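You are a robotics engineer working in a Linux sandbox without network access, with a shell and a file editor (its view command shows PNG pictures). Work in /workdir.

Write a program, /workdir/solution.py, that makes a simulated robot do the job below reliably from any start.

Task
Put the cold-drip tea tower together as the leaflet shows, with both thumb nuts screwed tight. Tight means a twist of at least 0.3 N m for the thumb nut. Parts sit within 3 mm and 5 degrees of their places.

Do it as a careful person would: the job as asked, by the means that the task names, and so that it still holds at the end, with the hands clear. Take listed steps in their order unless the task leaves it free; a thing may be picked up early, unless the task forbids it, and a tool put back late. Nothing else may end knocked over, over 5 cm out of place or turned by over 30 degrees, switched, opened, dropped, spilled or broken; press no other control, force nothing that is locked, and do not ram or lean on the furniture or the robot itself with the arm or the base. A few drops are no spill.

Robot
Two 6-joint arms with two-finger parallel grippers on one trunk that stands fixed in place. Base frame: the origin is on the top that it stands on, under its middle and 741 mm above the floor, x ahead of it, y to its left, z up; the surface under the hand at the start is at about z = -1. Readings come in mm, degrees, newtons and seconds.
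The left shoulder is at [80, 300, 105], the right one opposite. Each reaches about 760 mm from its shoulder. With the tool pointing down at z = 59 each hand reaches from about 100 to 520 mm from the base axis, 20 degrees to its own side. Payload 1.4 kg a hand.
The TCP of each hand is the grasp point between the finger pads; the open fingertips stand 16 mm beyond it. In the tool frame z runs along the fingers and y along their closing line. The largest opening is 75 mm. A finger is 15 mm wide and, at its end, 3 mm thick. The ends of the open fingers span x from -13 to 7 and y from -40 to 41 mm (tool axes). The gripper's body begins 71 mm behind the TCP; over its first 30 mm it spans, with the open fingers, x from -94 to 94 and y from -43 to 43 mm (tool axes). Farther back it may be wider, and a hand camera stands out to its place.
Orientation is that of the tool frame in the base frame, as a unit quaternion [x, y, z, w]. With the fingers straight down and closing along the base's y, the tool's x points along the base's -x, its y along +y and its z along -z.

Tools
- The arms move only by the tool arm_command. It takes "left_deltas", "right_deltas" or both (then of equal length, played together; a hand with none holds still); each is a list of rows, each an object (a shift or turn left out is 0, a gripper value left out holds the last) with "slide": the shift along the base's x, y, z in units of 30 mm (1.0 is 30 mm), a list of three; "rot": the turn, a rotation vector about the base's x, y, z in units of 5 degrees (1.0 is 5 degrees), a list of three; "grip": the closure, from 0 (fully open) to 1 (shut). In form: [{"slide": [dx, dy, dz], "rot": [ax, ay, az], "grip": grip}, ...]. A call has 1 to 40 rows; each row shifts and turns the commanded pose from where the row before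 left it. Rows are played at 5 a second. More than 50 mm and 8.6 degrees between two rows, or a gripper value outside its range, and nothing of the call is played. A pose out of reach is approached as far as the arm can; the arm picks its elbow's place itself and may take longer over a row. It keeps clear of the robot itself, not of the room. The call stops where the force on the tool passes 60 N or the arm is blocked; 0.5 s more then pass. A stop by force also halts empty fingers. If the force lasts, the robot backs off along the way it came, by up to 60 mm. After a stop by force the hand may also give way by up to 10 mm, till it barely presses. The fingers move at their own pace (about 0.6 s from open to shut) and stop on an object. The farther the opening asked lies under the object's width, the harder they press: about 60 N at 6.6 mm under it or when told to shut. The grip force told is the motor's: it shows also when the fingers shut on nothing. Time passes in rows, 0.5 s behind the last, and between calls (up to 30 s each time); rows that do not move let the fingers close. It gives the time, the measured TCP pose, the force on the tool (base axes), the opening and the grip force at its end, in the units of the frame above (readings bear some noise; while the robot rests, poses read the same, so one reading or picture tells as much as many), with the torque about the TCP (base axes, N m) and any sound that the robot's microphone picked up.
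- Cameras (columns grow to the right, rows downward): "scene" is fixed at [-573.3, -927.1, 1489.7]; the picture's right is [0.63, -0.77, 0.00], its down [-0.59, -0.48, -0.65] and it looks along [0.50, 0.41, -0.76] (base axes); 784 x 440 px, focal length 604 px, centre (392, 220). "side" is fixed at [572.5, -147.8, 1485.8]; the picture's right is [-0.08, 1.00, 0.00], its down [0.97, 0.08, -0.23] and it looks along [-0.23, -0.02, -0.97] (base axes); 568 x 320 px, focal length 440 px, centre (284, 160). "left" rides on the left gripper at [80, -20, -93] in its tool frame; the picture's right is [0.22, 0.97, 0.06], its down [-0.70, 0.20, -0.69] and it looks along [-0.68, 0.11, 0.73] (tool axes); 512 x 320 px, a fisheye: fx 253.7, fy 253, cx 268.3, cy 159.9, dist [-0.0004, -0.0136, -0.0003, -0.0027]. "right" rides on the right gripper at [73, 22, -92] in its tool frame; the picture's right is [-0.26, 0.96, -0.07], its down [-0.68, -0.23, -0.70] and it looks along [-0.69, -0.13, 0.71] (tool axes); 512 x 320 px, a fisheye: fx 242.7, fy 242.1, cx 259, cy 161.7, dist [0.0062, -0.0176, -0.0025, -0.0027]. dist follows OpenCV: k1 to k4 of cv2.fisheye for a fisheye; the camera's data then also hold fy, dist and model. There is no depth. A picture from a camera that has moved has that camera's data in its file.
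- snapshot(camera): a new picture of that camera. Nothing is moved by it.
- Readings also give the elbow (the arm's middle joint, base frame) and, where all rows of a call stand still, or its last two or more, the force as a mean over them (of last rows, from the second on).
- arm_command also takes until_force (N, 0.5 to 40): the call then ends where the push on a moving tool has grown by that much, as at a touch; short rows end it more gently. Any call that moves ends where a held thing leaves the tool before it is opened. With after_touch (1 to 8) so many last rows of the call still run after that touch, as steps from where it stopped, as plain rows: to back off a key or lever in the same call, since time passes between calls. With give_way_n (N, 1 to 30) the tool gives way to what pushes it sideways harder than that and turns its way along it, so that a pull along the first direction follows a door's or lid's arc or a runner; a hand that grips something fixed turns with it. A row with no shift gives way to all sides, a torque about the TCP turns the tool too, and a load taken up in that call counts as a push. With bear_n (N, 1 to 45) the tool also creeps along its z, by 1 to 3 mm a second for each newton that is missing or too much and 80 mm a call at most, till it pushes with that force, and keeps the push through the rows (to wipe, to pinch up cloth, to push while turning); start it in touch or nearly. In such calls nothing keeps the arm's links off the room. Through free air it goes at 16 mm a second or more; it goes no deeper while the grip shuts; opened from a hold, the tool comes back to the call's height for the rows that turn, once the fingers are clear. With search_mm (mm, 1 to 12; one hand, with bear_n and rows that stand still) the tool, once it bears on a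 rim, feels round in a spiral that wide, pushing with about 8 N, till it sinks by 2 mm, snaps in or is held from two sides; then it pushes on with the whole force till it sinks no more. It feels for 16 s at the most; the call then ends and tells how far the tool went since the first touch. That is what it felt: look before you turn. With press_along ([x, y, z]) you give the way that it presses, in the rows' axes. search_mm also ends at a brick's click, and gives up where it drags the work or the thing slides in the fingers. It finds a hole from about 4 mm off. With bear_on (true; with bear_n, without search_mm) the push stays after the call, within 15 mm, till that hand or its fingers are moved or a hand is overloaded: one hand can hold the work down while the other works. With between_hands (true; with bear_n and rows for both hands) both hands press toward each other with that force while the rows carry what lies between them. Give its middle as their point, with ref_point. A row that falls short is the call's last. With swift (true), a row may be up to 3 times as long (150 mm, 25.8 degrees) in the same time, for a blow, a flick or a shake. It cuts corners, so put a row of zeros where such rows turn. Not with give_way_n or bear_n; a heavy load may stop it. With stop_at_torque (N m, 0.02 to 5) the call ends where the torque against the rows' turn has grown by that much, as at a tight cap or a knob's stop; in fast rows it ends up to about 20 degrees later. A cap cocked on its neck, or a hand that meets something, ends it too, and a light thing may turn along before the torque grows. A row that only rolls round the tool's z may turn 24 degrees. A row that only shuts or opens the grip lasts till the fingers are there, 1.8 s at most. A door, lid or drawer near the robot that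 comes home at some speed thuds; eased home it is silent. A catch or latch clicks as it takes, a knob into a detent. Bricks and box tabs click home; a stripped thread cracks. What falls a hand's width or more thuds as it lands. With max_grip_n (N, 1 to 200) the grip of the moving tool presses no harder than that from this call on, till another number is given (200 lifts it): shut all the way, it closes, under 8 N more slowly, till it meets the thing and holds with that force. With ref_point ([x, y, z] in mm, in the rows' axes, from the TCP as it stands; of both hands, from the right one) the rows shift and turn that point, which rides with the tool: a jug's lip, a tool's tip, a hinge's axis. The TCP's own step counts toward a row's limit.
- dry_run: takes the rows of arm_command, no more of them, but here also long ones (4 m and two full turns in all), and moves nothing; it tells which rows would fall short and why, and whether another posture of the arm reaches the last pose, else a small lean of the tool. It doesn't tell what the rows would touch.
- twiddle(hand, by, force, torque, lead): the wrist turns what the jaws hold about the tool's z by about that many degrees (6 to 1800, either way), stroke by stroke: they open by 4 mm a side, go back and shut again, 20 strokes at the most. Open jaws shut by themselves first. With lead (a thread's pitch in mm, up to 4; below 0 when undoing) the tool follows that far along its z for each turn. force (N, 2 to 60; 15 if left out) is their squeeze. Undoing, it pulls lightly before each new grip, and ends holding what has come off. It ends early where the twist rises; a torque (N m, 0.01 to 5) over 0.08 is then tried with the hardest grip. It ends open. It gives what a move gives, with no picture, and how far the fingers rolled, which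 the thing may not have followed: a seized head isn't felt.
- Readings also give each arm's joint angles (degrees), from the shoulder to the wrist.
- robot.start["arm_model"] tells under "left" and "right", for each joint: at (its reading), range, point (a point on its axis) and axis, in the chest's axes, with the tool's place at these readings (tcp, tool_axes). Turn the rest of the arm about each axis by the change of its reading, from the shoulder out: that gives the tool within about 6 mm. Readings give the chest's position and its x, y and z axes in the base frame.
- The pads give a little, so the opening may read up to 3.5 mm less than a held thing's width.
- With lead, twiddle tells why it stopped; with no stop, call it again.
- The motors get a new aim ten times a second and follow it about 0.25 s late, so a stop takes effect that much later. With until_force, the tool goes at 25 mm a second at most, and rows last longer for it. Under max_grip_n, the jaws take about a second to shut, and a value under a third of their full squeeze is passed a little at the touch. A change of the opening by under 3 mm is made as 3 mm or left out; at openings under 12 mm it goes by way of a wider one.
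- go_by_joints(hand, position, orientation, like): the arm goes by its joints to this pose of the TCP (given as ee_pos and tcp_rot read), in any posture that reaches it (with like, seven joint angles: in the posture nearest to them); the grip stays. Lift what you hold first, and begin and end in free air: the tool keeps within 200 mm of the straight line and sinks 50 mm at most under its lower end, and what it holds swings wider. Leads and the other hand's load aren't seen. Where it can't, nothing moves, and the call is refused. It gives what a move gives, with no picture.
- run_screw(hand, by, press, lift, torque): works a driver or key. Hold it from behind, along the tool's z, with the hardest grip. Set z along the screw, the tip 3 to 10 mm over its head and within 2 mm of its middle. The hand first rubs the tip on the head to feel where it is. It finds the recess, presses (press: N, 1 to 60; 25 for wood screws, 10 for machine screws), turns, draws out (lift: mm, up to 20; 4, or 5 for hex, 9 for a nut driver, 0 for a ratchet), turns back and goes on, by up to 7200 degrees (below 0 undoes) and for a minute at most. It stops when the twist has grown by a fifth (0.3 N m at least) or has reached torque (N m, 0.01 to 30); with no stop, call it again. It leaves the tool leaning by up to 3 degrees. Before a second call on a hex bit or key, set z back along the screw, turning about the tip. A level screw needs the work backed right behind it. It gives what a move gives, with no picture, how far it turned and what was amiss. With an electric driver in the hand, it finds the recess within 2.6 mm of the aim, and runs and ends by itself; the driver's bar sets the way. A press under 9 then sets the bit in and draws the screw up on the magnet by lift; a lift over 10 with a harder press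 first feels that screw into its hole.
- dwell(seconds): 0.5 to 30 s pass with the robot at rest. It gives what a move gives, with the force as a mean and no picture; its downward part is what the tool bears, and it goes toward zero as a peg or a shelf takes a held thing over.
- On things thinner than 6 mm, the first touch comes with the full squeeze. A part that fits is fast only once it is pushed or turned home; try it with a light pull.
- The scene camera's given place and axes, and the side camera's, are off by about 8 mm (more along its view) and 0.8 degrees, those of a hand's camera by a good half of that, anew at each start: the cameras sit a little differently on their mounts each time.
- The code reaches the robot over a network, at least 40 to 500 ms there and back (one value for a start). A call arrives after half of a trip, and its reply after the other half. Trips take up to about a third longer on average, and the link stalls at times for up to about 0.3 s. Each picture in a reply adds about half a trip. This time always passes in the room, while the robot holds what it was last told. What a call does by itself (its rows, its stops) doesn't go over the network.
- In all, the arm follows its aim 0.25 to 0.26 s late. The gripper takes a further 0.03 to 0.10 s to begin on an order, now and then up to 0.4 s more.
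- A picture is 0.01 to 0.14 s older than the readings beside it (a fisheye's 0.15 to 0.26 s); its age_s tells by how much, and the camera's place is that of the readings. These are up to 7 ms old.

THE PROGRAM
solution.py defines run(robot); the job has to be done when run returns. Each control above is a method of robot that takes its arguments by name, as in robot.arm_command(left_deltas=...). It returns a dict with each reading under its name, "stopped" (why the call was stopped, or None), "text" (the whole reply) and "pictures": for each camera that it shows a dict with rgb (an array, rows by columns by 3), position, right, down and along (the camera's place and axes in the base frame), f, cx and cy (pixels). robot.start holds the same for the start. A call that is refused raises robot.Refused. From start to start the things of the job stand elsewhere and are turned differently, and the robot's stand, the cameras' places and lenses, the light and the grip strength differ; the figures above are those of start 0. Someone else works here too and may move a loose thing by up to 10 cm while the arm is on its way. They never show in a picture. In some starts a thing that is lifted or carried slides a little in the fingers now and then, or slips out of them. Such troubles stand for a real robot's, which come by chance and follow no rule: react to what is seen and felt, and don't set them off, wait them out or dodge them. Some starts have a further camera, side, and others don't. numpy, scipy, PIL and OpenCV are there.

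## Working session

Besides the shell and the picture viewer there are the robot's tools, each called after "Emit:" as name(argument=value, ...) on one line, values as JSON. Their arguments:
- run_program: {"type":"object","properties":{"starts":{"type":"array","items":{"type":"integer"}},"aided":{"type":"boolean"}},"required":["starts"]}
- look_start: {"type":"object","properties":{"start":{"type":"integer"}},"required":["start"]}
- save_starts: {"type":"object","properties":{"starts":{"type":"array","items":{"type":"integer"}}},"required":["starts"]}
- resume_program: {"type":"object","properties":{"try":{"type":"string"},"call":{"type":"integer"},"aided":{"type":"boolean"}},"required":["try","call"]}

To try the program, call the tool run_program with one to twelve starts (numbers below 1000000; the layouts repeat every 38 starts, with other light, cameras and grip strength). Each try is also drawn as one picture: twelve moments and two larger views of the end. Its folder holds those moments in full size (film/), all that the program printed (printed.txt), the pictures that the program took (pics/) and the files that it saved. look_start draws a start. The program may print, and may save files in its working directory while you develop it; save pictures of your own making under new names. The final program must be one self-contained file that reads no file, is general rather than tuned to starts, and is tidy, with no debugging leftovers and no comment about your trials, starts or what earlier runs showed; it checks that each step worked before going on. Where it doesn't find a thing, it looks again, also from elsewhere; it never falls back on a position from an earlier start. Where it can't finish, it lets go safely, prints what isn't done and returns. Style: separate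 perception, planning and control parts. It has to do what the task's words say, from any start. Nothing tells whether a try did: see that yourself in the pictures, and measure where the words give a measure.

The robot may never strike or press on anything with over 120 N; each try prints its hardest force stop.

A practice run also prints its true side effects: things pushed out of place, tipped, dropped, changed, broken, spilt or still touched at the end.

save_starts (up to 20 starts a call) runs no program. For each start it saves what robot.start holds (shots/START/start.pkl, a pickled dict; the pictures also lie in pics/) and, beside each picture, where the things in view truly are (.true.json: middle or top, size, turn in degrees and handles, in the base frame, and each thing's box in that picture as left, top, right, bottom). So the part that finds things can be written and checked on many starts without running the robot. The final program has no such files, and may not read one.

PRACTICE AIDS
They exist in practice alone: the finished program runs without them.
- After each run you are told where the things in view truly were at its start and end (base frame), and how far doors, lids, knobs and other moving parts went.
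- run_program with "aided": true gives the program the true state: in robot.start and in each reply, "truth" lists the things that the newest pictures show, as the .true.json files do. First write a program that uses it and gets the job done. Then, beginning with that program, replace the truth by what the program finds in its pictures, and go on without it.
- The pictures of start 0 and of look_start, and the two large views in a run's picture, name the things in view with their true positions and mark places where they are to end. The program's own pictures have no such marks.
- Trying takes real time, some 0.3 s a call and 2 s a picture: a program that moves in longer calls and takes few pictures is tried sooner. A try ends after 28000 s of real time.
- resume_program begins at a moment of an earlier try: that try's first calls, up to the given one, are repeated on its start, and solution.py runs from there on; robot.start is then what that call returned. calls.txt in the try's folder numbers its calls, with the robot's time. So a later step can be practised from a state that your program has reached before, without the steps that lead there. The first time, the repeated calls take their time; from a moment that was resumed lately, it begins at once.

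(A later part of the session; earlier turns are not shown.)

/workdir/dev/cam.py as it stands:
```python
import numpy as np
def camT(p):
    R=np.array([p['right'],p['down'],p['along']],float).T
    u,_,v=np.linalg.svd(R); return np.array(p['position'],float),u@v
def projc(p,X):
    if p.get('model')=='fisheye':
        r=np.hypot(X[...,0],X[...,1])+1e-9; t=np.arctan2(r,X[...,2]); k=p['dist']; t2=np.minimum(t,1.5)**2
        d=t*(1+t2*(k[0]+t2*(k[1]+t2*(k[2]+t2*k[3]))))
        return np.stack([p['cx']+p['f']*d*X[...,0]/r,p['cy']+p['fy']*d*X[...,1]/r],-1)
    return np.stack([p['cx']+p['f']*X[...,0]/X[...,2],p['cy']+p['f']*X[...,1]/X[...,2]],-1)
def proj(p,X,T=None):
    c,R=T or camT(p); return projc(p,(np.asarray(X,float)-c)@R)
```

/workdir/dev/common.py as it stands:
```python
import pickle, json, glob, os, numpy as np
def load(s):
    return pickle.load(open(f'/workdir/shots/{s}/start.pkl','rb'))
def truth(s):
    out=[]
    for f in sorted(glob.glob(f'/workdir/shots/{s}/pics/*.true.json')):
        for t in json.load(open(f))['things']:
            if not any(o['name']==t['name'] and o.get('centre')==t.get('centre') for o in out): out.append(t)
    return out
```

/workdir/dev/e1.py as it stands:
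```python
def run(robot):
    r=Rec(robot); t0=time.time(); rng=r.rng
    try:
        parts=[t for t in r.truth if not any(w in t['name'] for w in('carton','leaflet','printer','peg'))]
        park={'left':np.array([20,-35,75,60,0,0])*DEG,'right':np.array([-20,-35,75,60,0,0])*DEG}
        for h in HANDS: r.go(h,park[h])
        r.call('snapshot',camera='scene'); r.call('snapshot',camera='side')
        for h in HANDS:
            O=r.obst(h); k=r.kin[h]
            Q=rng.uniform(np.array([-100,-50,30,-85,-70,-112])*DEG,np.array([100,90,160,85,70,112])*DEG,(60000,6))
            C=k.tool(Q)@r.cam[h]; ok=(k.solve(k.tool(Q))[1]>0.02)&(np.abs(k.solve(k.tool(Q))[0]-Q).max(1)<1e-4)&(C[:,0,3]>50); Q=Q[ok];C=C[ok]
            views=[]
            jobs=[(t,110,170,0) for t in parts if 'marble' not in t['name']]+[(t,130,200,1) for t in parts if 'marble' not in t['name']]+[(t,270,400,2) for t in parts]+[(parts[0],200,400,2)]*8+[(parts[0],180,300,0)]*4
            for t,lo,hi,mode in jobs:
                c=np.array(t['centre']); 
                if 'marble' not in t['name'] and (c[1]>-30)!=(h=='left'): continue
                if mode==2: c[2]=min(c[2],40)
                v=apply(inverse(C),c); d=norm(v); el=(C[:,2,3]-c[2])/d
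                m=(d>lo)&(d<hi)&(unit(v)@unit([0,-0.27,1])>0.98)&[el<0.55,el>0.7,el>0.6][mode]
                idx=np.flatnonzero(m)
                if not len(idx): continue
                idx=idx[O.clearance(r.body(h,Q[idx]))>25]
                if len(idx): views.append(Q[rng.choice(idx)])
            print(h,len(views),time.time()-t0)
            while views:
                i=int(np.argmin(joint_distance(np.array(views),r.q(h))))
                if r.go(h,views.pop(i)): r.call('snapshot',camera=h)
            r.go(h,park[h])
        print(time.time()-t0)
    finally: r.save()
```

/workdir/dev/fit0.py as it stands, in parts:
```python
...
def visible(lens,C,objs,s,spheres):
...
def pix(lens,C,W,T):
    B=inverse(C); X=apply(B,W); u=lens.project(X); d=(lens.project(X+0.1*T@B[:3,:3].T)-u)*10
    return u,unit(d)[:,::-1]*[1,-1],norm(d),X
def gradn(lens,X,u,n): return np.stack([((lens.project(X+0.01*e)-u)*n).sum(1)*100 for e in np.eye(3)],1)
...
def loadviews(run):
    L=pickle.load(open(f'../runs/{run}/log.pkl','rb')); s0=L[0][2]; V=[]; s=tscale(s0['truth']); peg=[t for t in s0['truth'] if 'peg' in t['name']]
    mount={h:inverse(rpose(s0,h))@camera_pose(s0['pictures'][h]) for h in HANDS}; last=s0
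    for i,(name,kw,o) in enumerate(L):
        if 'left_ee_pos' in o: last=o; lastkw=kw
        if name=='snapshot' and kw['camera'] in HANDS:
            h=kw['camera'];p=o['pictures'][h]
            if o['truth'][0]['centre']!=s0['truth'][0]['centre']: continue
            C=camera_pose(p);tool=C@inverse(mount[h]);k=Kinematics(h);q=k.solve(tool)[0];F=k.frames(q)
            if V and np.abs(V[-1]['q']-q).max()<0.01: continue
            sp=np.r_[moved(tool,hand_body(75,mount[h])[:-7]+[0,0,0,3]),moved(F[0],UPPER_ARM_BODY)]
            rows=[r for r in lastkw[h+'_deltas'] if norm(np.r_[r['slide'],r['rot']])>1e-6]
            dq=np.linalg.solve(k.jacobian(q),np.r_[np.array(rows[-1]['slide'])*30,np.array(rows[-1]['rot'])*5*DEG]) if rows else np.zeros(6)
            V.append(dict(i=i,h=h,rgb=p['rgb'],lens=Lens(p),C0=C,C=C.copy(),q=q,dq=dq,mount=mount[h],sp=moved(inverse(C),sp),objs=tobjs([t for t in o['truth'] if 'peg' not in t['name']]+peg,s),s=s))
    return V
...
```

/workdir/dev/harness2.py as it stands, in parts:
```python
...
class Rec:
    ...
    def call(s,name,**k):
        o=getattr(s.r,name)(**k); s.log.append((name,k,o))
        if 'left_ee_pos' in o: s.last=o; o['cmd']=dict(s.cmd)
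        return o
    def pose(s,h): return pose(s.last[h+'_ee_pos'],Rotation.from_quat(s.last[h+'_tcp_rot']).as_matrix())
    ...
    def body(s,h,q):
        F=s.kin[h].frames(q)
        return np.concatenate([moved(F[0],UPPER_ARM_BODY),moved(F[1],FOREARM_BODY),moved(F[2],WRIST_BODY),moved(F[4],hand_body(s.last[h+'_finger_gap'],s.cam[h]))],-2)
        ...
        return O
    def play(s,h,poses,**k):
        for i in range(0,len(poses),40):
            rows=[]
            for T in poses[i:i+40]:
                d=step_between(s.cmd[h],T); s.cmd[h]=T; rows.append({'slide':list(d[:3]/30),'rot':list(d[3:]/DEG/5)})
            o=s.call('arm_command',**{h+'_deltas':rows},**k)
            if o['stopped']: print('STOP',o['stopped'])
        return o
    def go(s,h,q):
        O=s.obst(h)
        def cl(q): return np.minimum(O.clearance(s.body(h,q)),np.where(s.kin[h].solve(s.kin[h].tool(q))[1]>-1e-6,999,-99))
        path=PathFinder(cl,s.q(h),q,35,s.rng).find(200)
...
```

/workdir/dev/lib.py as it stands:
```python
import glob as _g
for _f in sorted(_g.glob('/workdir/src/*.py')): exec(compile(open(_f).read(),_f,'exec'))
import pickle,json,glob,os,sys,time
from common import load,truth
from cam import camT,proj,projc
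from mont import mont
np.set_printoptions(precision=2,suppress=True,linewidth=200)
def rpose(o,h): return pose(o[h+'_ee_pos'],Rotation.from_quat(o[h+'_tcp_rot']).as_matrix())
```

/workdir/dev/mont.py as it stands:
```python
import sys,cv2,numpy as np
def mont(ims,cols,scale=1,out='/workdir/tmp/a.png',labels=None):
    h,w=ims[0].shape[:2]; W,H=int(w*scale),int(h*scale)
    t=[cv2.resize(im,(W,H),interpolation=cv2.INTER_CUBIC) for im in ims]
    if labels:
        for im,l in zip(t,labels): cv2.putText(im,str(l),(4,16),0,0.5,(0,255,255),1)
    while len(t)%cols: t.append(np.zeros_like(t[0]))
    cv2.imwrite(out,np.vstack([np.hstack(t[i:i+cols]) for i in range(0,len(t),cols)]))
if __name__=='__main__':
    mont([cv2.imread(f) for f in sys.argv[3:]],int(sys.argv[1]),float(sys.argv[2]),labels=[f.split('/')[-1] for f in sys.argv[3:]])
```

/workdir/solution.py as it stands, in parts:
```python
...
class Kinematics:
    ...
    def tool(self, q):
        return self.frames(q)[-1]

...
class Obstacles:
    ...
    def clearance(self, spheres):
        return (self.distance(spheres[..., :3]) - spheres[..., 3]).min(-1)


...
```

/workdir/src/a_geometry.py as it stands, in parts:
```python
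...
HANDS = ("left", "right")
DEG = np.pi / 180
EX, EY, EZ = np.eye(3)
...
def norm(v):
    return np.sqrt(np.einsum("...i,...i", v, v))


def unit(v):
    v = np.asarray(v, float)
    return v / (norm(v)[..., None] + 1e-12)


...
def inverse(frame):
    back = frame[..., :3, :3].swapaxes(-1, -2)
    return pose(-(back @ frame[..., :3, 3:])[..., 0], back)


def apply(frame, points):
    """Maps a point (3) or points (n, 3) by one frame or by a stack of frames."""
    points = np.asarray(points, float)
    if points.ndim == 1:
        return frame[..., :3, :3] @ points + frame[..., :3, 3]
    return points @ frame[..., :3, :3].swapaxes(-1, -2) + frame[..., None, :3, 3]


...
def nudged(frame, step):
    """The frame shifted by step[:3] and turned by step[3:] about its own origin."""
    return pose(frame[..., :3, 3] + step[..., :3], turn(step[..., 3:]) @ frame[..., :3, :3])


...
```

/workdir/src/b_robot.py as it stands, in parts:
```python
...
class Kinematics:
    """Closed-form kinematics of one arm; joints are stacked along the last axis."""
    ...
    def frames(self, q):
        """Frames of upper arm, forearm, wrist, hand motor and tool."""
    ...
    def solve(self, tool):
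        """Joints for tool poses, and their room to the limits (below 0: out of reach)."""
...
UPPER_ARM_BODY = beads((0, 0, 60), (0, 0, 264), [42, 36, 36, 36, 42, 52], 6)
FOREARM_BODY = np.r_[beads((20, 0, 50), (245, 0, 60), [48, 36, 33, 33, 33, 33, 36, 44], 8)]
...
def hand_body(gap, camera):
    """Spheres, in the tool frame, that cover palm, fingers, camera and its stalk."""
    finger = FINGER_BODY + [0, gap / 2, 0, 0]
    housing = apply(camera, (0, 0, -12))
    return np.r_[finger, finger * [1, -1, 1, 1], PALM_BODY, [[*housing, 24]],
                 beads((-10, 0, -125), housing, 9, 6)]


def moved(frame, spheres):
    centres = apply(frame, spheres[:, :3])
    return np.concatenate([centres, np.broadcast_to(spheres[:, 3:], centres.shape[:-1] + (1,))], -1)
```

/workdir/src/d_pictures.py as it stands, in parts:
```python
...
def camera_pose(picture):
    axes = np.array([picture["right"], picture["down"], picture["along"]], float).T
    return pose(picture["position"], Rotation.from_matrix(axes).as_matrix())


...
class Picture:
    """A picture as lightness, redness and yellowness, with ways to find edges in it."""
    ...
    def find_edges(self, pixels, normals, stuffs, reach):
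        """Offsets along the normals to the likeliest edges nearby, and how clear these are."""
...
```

View /workdir/tmp/a.png

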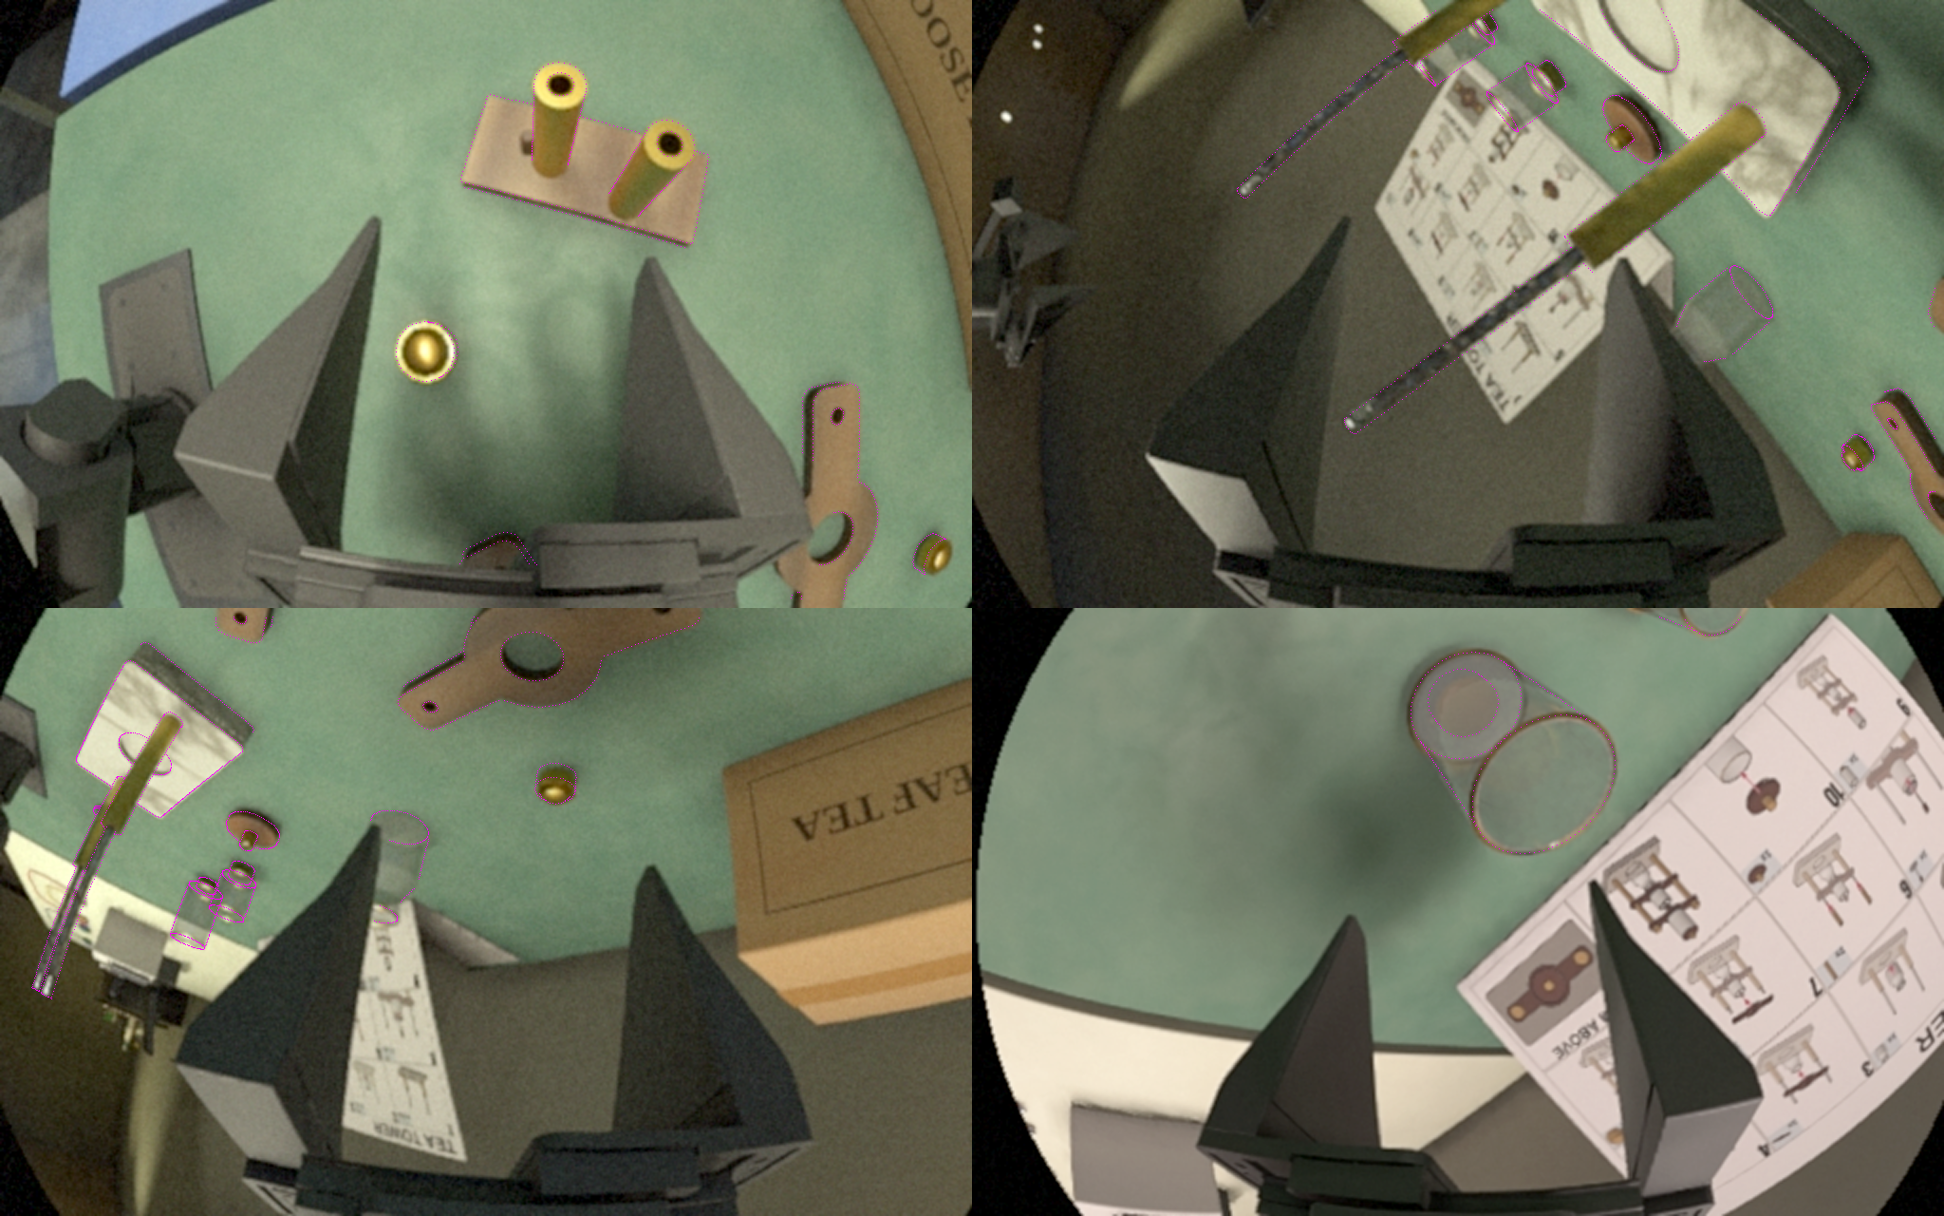

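```bash
cd /workdir/dev; python3 - <<'EOF'
from lib import *
import re
FOOT=np.array([[0,0,30,45],[10,0,100,55.]])
def selfcl(h,q,cam):
    k=Kinematics(h);F=k.frames(q)
    A=np.concatenate([moved(F[0],np.r_[UPPER_ARM_BODY,[[0,0,0,50]]]),moved(F[1],FOREARM_BODY[:6])],-2); B=moved(F[4],hand_body(75,cam))
    D=norm(A[...,:,None,:3]-B[...,None,:,:3])-A[...,:,None,3]-B[...,None,:,3]
    P=np.hypot(B[...,0],B[...,1])-B[...,3]
    return D.min((-1,-2)),P.min(-1)
for f in (0,6,9):
 L=pickle.load(open(f'../runs/006_start{f}/log.pkl','rb'));s0=L[0][2]
 cmd={h:rpose(s0,h) for h in HANDS};cam={h:inverse(rpose(s0,h))@camera_pose(s0['pictures'][h]) for h in HANDS};bad=set();mins=[]
 for i,(name,kw,o) in enumerate(L):
    if 'cmd' in o:
        h=[k for k in kw if 'deltas' in k][0][:-7];k=Kinematics(h)
        if h in bad: continue
        c=cmd[h];P=[]
        for row in kw[h+'_deltas']:
            c=nudged(c,np.r_[np.array(row['slide'])*30,np.array(row['rot'])*5*DEG]);P.append(c)
        cl,pole=selfcl(h,k.solve(np.array(P))[0],cam[h]);cmd=dict(o['cmd'])
        if 'out of reach' in o['text']: bad.add(h);print(f,i,np.round(cl),np.round(pole),re.findall('row \d+',o['text'])[:1])
        else: mins.append(cl.min())
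 print(np.sort(mins)[:5])
EOF
```

```text
0 64 [  7.   5.   4.   3.   1.   0.  -1.  -3.  -5.  -7.  -7.  -9. -12. -13. -16. -16.] [256. 261. 266. 270. 272. 274. 275. 277. 278. 279. 279. 275. 270. 265. 259. 259.] ['row 7']
[-1.16 10.11 13.28 17.82 18.64]
6 58 [ -2.  -7. -13. -18. -24. -29. -34. -39. -43. -46. -45. -41. -35. -28. -20. -12.  -4. -10. -16. -21. -26. -28. -27. -23. -18. -12.  -6.  -6.] [337. 331. 325. 319. 313. 308. 303. 298. 294. 291. 289. 288. 288. 290. 293. 297. 303. 309. 315. 321. 326. 332. 338. 341. 338. 336. 334. 334.] ['row 1']
6 101 [ 55.  54.  53.  48.  42.  36.  30.  24.  24.  20.  16.  11.   7.   3.  -1.  -7. -12. -12. -12.] [335. 338. 340. 342. 344. 346. 348. 350. 350. 351. 352. 353. 353. 353. 353. 354. 354. 354. 354.] ['row 17']
[-6.   -6.   -6.   -5.67  3.59]
9 51 [44. 44. 44. 44. 41. 38. 23.  9. -2. -8. -8. -5.  3. 16. 32. 44. 44. 45. 45. 45. 45. 45. 46. 46. 46.] [331. 328. 325. 322. 319. 316. 313. 310. 307. 304. 288. 271. 254. 238. 222. 206. 192. 179. 168. 158. 149. 142. 136. 132. 132.] ['row 10']
[-8.17 13.72 13.72 15.67 16.64]<stdin>:21: SyntaxWarning: invalid escape sequence '\d'
```

```bash
cd /workdir/dev; python3 - <<'EOF'
s=open('harness2.py').read()
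s=s.replace("        def cl(q): return np.minimum(O.clearance(s.body(h,q)),np.where(s.kin[h].solve(s.kin[h].tool(q))[1]>-1e-6,999,-99))",
"        def cl(q): return np.minimum(O.clearance(s.body(h,q)),np.where(s.kin[h].solve(s.kin[h].tool(q))[1]>-1e-6,s.selfcl(h,q)+22,-99))")
s=s.replace("    def play(s","""    def selfcl(s,h,q):
        F=s.kin[h].frames(q)
        A=np.concatenate([moved(F[0],np.r_[UPPER_ARM_BODY,[[0,0,0,50]]]),moved(F[1],FOREARM_BODY[:6])],-2); B=moved(F[4],hand_body(75,s.cam[h]))
        return (norm(A[...,:,None,:3]-B[...,None,:,:3])-A[...,:,None,3]-B[...,None,:,3]).min((-1,-2))
    def play(s""")
s=s.replace("            if o['stopped']: print('STOP',o['stopped'])","            if o['stopped'] or 'out of reach' in o['text']: print('STOP',o['stopped']); s.cmd[h]=s.pose(h); break")
open('harness2.py','w').write(s)
s=open('e1.py').read()
s=s.replace("(60000,6)","(300000,6)").replace("[100,90,160,85,70,112]","[100,112,160,85,70,112]").replace("idx=idx[O.clearance(r.body(h,Q[idx]))>25]","idx=idx[:300]; idx=idx[(O.clearance(r.body(h,Q[idx]))>25)&(r.selfcl(h,Q[idx])>15)]")
s=s.replace("[(t,110,170,0) for","[(t,110,200,0) for").replace("el<0.55","el<0.42").replace("r.call('snapshot',camera='scene'); r.call('snapshot',camera='side')","")
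s=s.replace("""            r.go(h,park[h])
        print""","""            for g in(.4,.7,1):
                r.call('arm_command',**{h+'_deltas':[{'grip':g}]}); r.call('snapshot',camera=h)
            r.go(h,park[h])
        print""")
open('e1.py','w').write(s)
EOF
cat ../src/*.py harness2.py e1.py > ../solution.py
```

```text
(no output)
```

Emit:
run_program(starts=[5,10,21], aided=true)

```text
start 5: the program ran to its end; ended at 236 s after 118 calls; force stops 0; side effects: none; picture: runs/007_start5/film.png
truly, at the start (base frame, mm): marble tower base middle [227.0, -131.0, 109.0], turned -113.0 degrees; glass carafe middle [383.0, -330.0, 37.0], turned -98.0 degrees; walnut shelf middle [292.0, 119.0, 0.0], turned -69.0 degrees; walnut shelf middle [468.0, 9.0, 0.0], turned -45.0 degrees; short glass beaker middle [284.0, -343.0, 26.0], turned -145.0 degrees; tall glass beaker middle [461.0, -198.0, 40.0], turned 113.0 degrees; leaf press middle [209.0, -534.0, 26.0], turned 67.0 degrees; walnut lid middle [126.0, -450.0, 9.0], turned 140.0 degrees; brass sleeve middle [396.0, 281.0, 44.0], turned -2.0 degrees; brass sleeve middle [427.0, 268.0, 44.0], turned -133.0 degrees; thumb nut middle [426.0, 190.0, 6.0], turned -71.0 degrees; thumb nut middle [396.0, -149.0, 6.0], turned -54.0 degrees; peg board middle [409.0, 278.0, 8.0], turned -104.0 degrees; leaflet middle [564.0, -507.0, 138.0], turned -96.0 degrees; tea leaf carton middle [652.0, 260.0, 57.0], turned -93.0 degrees
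truly, at the end (base frame, mm): marble tower base middle [227.0, -131.0, 109.0], turned -113.0 degrees; glass carafe middle [383.0, -330.0, 37.0], turned -98.0 degrees; walnut shelf middle [292.0, 119.0, 0.0], turned -69.0 degrees; walnut shelf middle [468.0, 9.0, 0.0], turned -45.0 degrees; short glass beaker middle [284.0, -343.0, 26.0], turned -145.0 degrees; tall glass beaker middle [461.0, -198.0, 40.0], turned 113.0 degrees; leaf press middle [209.0, -534.0, 26.0], turned 67.0 degrees; walnut lid middle [126.0, -450.0, 9.0], turned 140.0 degrees; brass sleeve middle [396.0, 281.0, 44.0], turned -2.0 degrees; brass sleeve middle [427.0, 268.0, 44.0], turned -133.0 degrees; thumb nut middle [426.0, 190.0, 6.0], turned -71.0 degrees; thumb nut middle [396.0, -149.0, 6.0], turned -54.0 degrees
left 28 10.129627704620361
right 22 102.53671741485596
181.86559391021729

start 10: the program ran to its end; ended at 231 s after 112 calls; force stops 0; side effects: none; picture: runs/007_start10/film.png
truly, at the start (base frame, mm): marble tower base middle [317.0, -142.0, 112.0], turned -2.0 degrees; glass carafe middle [242.0, -444.0, 36.0], turned 172.0 degrees; walnut shelf middle [200.0, 60.0, -3.0], turned -28.0 degrees; walnut shelf middle [385.0, 42.0, -3.0], turned -89.0 degrees; short glass beaker middle [347.0, -308.0, 24.0], turned 2.0 degrees; tall glass beaker middle [183.0, -522.0, 39.0], turned -161.0 degrees; leaf press middle [377.0, -587.0, 24.0], turned 140.0 degrees; walnut lid middle [467.0, -373.0, 6.0], turned 159.0 degrees; brass sleeve middle [195.0, 229.0, 43.0], turned 171.0 degrees; brass sleeve middle [294.0, 212.0, 43.0], turned -49.0 degrees; thumb nut middle [393.0, 180.0, 2.0], turned -36.0 degrees; thumb nut middle [524.0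, -174.0, 2.0], turned 102.0 degrees; peg board middle [245.0, 225.0, 5.0], turned -112.0 degrees; tea leaf carton middle [614.0, 276.0, 56.0], turned -81.0 degrees; leaflet middle [674.0, -543.0, 124.0], turned -86.0 degrees; ribbon carton middle [616.0, 644.0, 41.0], turned -87.0 degrees
truly, at the end (base frame, mm): marble tower base middle [317.0, -142.0, 112.0], turned -2.0 degrees; glass carafe middle [242.0, -444.0, 36.0], turned 172.0 degrees; walnut shelf middle [200.0, 60.0, -3.0], turned -28.0 degrees; walnut shelf middle [462.0, 19.0, -3.0], turned -89.0 degrees; short glass beaker middle [347.0, -308.0, 24.0], turned 2.0 degrees; tall glass beaker middle [183.0, -522.0, 39.0], turned -161.0 degrees; leaf press middle [377.0, -587.0, 24.0], turned 140.0 degrees; walnut lid middle [467.0, -373.0, 6.0], turned 159.0 degrees; brass sleeve middle [195.0, 229.0, 43.0], turned 171.0 degrees; brass sleeve middle [294.0, 212.0, 43.0], turned -49.0 degrees; thumb nut middle [393.0, 180.0, 2.0], turned -36.0 degrees; thumb nut middle [524.0, -174.0, 2.0], turned 102.0 degrees
left 24 9.7651948928833
right 24 92.29983758926392
173.91603302955627

start 21: the program ran to its end; ended at 258 s after 124 calls; force stops 0; side effects: none; picture: runs/007_start21/film.png
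truly, at the start (base frame, mm): marble tower base middle [260.0, 47.0, 118.0], turned -131.0 degrees; glass carafe middle [288.0, -193.0, 41.0], turned 12.0 degrees; walnut shelf middle [206.0, 301.0, 2.0], turned 119.0 degrees; walnut shelf middle [376.0, 357.0, 2.0], turned -91.0 degrees; short glass beaker middle [276.0, -325.0, 30.0], turned 170.0 degrees; tall glass beaker middle [499.0, 44.0, 44.0], turned 127.0 degrees; leaf press middle [473.0, -129.0, 30.0], turned -30.0 degrees; walnut lid middle [400.0, -220.0, 12.0], turned 1.0 degrees; brass sleeve middle [187.0, 473.0, 48.0], turned -89.0 degrees; brass sleeve middle [243.0, 479.0, 48.0], turned -63.0 degrees; thumb nut middle [574.0, 316.0, 7.0], turned -166.0 degrees; thumb nut middle [456.0, 197.0, 7.0], turned -7.0 degrees; leaflet middle [658.0, -206.0, 136.0], turned -82.0 degrees; tea leaf carton middle [536.0, 542.0, 63.0], turned -56.0 degrees; peg board middle [214.0, 488.0, 10.0], turned -82.0 degrees
truly, at the end (base frame, mm): marble tower base middle [260.0, 47.0, 118.0], turned -131.0 degrees; glass carafe middle [288.0, -193.0, 41.0], turned 12.0 degrees; walnut shelf middle [206.0, 301.0, 2.0], turned 119.0 degrees; walnut shelf middle [376.0, 357.0, 2.0], turned -91.0 degrees; short glass beaker middle [276.0, -325.0, 30.0], turned 170.0 degrees; tall glass beaker middle [499.0, 44.0, 44.0], turned 127.0 degrees; leaf press middle [473.0, -129.0, 30.0], turned -30.0 degrees; walnut lid middle [400.0, -220.0, 12.0], turned 1.0 degrees; brass sleeve middle [187.0, 473.0, 48.0], turned -89.0 degrees; brass sleeve middle [243.0, 479.0, 48.0], turned -63.0 degrees; thumb nut middle [574.0, 316.0, 7.0], turned -166.0 degrees; thumb nut middle [456.0, 197.0, 7.0], turned -7.0 degrees
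left 29 9.998090028762817
right 24 105.87366104125977
192.9029426574707
```

```bash
cd /workdir/dev; sed -i "s/            if V and np.abs(V\[-1\]\['q'\]-q).max()<0.01: continue/            if (V and np.abs(V[-1]['q']-q).max()<0.01) or last[h+'_finger_gap']<70: continue/" fit0.py; export OMP_NUM_THREADS=1; (python3 fit0.py 007_start5 007_start10 >/dev/null &  python3 fit0.py 007_start21 > /dev/null; wait)
cat > ba0.py <<'EOF'
from fit0 import *
import scipy.sparse.linalg as sl
runs=['006_start0','006_start6','006_start9','007_start5','007_start10','007_start21']
R={r:[v for v in pickle.load(open(f'../tmp/{r}.pkl','rb')) if v['score']>0.62] for r in runs}
X={};SIG={}
def var(key,sig):
    if key not in X: X[key]=len(X);SIG[key]=sig
    return X[key]
val={}
def get(k): return val.get(k,0.)
def tag(k,P,T,N):
    out=[]
    for p,t,n in zip(P,T,N):
        c=np.array([np.sign(p[0])*ROD_X,0]) if k in('base','shelf') and np.hypot(abs(p[0])-ROD_X,p[1])<13 else np.zeros(2)
        r=np.hypot(*(p[:2]-c)); e=np.r_[unit(p[:2]-c),0]
        if abs(t[2])>1e-6: out.append(((k,'flank',round(p[2]/(6 if k not in('base','sleeve') else 30))*(6 if k not in('base','sleeve') else 30),round(r/3)*3),e,0));continue
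        if abs(t@e)>1e-4:
            e=np.array([t[1],-t[0],0]);e*=np.sign(e@p); nm='x' if abs(e[0])>.999 else 'y' if abs(e[1])>.999 else 'corner'
        else: nm='r%.1f'%r
        out.append(((k,nm,round(p[2],1),0),e,1))
    return out
FREE=len(sys.argv)<2
for r in runs:
    for v in R[r]: v['pic']=Picture(v['rgb']); v['pic'].dx=v['pic'].dy=v['pic'].lines=None; v['Cb']=v['C'].copy()
for it,reach in enumerate((3,2.5,2,1.5,1.5)):
    rows=[];cols=[];dat=[];rhs=[];wt=[];n0=0;cnt={}
    for r in runs:
        for vi,v in enumerate(R[r]):
            s=v['s']+get((r,'s')); keys=[(r,k,round(F[0,3]),round(F[1,3])) for k,F in v['objs']]
            objs=[(k,nudged(F,np.array([get(key+(0,)),get(key+(1,)),get((r,'z')),0,0,get(key+(2,))]))) for (k,F),key in zip(v['objs'],keys)]
            C=v['C']=nudged(v['Cb'],np.array([get((r,vi,a)) for a in range(6)])); v['H']=np.zeros((6,6)); v['objs2']=objs; v['s2']=s
            for j,P,T,S in visible(v['lens'],C,objs,s,moved(C,v['sp'])):
                k,F=objs[j]
                if norm(F[:3,3]-C[:3,3])>520: continue
                tg=tag(k,P,T,P); E=np.array([t[1] for t in tg]); lv=np.array([t[2] for t in tg])
                P=P+E*np.array([get(t[0]+('r',)) for t in tg])[:,None]+EZ*np.array([get(t[0]+('z',)) for t in tg])[:,None]
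                W=apply(F,P*s); u,n,l,Xc=pix(v['lens'],C,W,T@F[:3,:3].T); off,cl=v['pic'].find_edges(u,n,S,reach)
                g=gradn(v['lens'],Xc,u,n)@C[:3,:3].T; Jc=-np.c_[g,np.cross(W-C[:3,3],g)]
                w=np.minimum(l,1.5)*np.where(S==GLASS,.2,1)*cl/(1+(off/(reach/3))**2); v['H']+=Jc.T@(Jc*w[:,None])
                I=n0+np.arange(len(P));n0+=len(P);rhs.append(off);wt.append(w)
                def add(c,d): rows.append(I);cols.append(np.broadcast_to(c,len(I)));dat.append(d)
                for a in range(6): add(var((r,vi,a),10 if a<3 else .05),Jc[:,a])
                add(var(keys[j]+(0,),.3/3),g[:,0]);add(var(keys[j]+(1,),.3/3),g[:,1]);add(var(keys[j]+(2,),.3*DEG),np.cross(W-F[:3,3],g)[:,2]);add(var((r,'z'),.1),g[:,2]);add(var((r,'s'),.0003),((W-F[:3,3])*g).sum(1))
                sg=1 if FREE else 1e-4
                add(np.array([var(t[0]+('r',),sg) for t in tg]),(E@F[:3,:3].T*g).sum(1)*s);add(np.array([var(t[0]+('z',),sg) for t in tg]),g[:,2]*s*lv)
                for t,a,b in zip(tg,w,np.minimum(l,1.5)): c=cnt.setdefault(t[0],[0,0]);c[0]+=a;c[1]+=b
    A=sparse.csr_matrix((np.concatenate(dat),(np.concatenate(rows),np.concatenate(cols))),shape=(n0,len(X)));w=np.concatenate(wt);b=np.concatenate(rhs)
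    sig=np.array([SIG[k] for k in X]);x0=np.array([get(k) for k in X])
    d=np.linalg.solve((A.T@sparse.diags(w)@A).toarray()+np.diag(1/sig**2),A.T@(w*b)-x0/sig**2)
    for k,i in X.items(): val[k]=x0[i]+d[i]
    print(it,n0,np.sqrt((w*b*b).sum()/w.sum()))
if FREE:
  for k in sorted(SHAPES):
    print(k,'; '.join('%s z%g%s: %+.2f %s(%d%%)'%(t[1],t[2],' r%d'%t[3] if t[1]=='flank' else '',get(t+('r',)),'%+.2f'%get(t+('z',)) if t[1]!='flank' else '',100*cnt[t][0]/cnt[t][1]) for t in sorted(cnt) if t[0]==k and cnt[t][1]>40))
for r in runs:
    print(r,len(R[r]),get((r,'s')),get((r,'z')))
    for v in R[r]: del v['pic']
pickle.dump(R,open('../tmp/ba.pkl','wb'))
EOF
time python3 ba0.py
```

```text
0 272924 0.6149803454092666
1 273248 0.40169047728643925
2 273124 0.34782162971616054
3 273131 0.30746364621691186
4 273138 0.30444993063327364
base corner z0: -0.48 -0.09(64%); corner z20: +0.14 +1.59(84%); flank z30 r9: -0.97 (79%); flank z60 r9: -0.85 (73%); flank z90 r9: -0.77 (70%); flank z120 r3: -0.40 (57%); flank z120 r9: -0.68 (69%); flank z150 r3: -0.31 (57%); flank z180 r3: -0.29 (58%); flank z210 r3: -0.23 (58%); flank z240 r3: -0.35 (43%); r29.5 z20: +0.60 +0.94(52%); r4.0 z238: -1.01 -0.32(53%); r9.0 z20: -0.95 +2.06(79%); r9.0 z118: -0.31 -0.68(59%); x z0: -0.27 -0.25(61%); x z20: +0.52 +1.57(86%); y z0: -0.19 -0.24(63%); y z20: +0.63 +1.62(86%)
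board x z0: -0.33 +0.33(80%); x z10: +0.40 -0.85(75%); y z0: -0.43 +0.54(81%); y z10: +0.29 -0.72(77%)
carafe flank z6 r30: +0.18 (7%); flank z12 r30: +0.20 (7%); flank z18 r30: +0.04 (6%); flank z24 r30: -0.27 (6%); flank z30 r30: -0.59 (5%); flank z36 r30: -0.66 (6%); flank z42 r30: -0.76 (7%); flank z48 r30: -0.44 (7%); flank z54 r24: +0.25 (6%); flank z54 r27: +0.08 (6%); flank z60 r24: +0.72 (6%); flank z66 r18: +0.43 (5%); flank z66 r21: +0.78 (6%); flank z72 r18: +0.41 (5%); r19.0 z87: +1.18 +0.85(64%); r27.0 z1.5: +0.88 +0.09(6%)
lid flank z6 r30: -0.30 (74%); flank z12 r30: -0.23 (76%); flank z18 r6: +0.31 (68%); flank z24 r6: +0.79 (59%); flank z30 r6: +0.41 (57%); r28.0 z15: -0.25 -0.24(81%); r29.5 z7: -0.42 -0.49(64%); r29.5 z13: -0.05 -0.21(85%); r6.0 z31: +0.62 -0.45(72%); r7.5 z15: +0.15 +0.35(70%); r7.5 z29.5: -0.97 +1.42(49%)
nut flank z6 r15: -1.22 (66%); flank z12 r15: -1.17 (60%); flank z18 r9: -0.83 (72%); flank z18 r12: -0.26 (66%); r12.0 z16: -0.60 +0.94(70%); r14.0 z3: -2.62 -1.28(48%); r14.0 z16: -0.51 -0.94(47%); r4.5 z22.5: -0.15 -0.69(69%); r9.0 z0: +0.66 +0.43(60%); r9.0 z21: -0.43 -0.96(76%)
press flank z0 r21: -0.21 (67%); flank z6 r3: -0.07 (70%); flank z12 r3: +0.04 (70%); flank z18 r3: +0.09 (71%); flank z24 r3: +0.14 (71%); flank z30 r3: +0.11 (68%); flank z36 r3: +0.15 (72%); flank z42 r3: +0.26 (68%); flank z48 r3: +0.25 (45%); flank z54 r6: -0.14 (74%); flank z60 r6: +0.01 (79%); flank z66 r6: -0.10 (64%); r20.3 z0: -0.98 +0.05(56%); r20.3 z3: -0.04 +1.69(68%); r5.5 z66: -0.53 +0.06(63%); r6.5 z50: -0.33 +0.09(71%); r6.5 z65: +0.07 -0.51(74%)
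shelf corner z0: -1.06 +0.76(70%); corner z12: -0.54 -0.94(76%); r17.0 z12: -0.66 -0.70(71%); r37.0 z0: -0.57 +0.53(68%); r37.0 z12: -0.18 -0.95(79%); r4.6 z12: -0.60 -0.50(68%); x z0: -0.50 +0.71(77%); x z12: +0.18 -0.91(76%); y z0: -0.30 +0.64(72%); y z12: +0.13 -0.86(79%)
short beaker flank z0 r15: -1.30 (42%); flank z6 r15: -0.82 (41%); flank z12 r15: -0.50 (47%); flank z24 r24: -0.22 (5%); flank z30 r24: +0.83 (8%); flank z36 r24: +0.73 (7%); flank z42 r24: +0.04 (5%); flank z48 r24: -0.65 (6%); flank z54 r24: -0.31 (8%); flank z60 r24: +0.63 (8%); r16.0 z0: -0.56 +1.46(43%); r16.0 z16: +0.21 -1.12(63%); r24.0 z17: +0.92 +1.49(58%); r24.0 z65: -0.13 +0.71(70%)
sleeve flank z0 r9: -0.63 (72%); flank z30 r9: -0.65 (71%); flank z60 r9: -0.61 (68%); flank z90 r9: -0.49 (67%); r4.6 z82: -0.87 -0.00(63%); r9.0 z0: +0.20 -0.17(48%); r9.0 z82: +0.17 -0.77(60%)
tall beaker flank z0 r15: -1.41 (43%); flank z6 r15: -1.26 (40%); flank z12 r15: -0.93 (51%); flank z18 r27: -0.58 (6%); flank z24 r27: +1.54 (10%); flank z30 r27: +0.71 (11%); flank z36 r27: +0.63 (10%); flank z42 r27: +0.67 (10%); flank z48 r27: +0.84 (9%); flank z54 r27: +0.65 (7%); flank z60 r27: +0.34 (6%); flank z66 r27: +0.05 (6%); flank z72 r27: -0.07 (7%); flank z78 r27: -0.49 (7%); flank z84 r27: -0.39 (8%); flank z90 r27: +0.47 (10%); r16.0 z0: -0.38 +1.09(45%); r16.0 z12: +0.03 +2.74(67%); r28.0 z13: +0.84 +5.32(56%); r28.0 z93: -0.20 +0.69(64%)
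006_start0 29 7.29490048493494e-05 -0.0008787424418663644
006_start6 35 0.00026735961900763654 0.0015350989377608945
006_start9 35 -0.0004635162301808624 -0.0014510631541482467
007_start5 42 0.00036042410581261884 0.0010182815040340298
007_start10 46 -0.0004029256664383484 -6.477798301253433e-05
007_start21 49 0.00044816652528301224 -0.0015732336648206354
real	1m2.307s
user	1m0.781s
sys	0m1.504s
```

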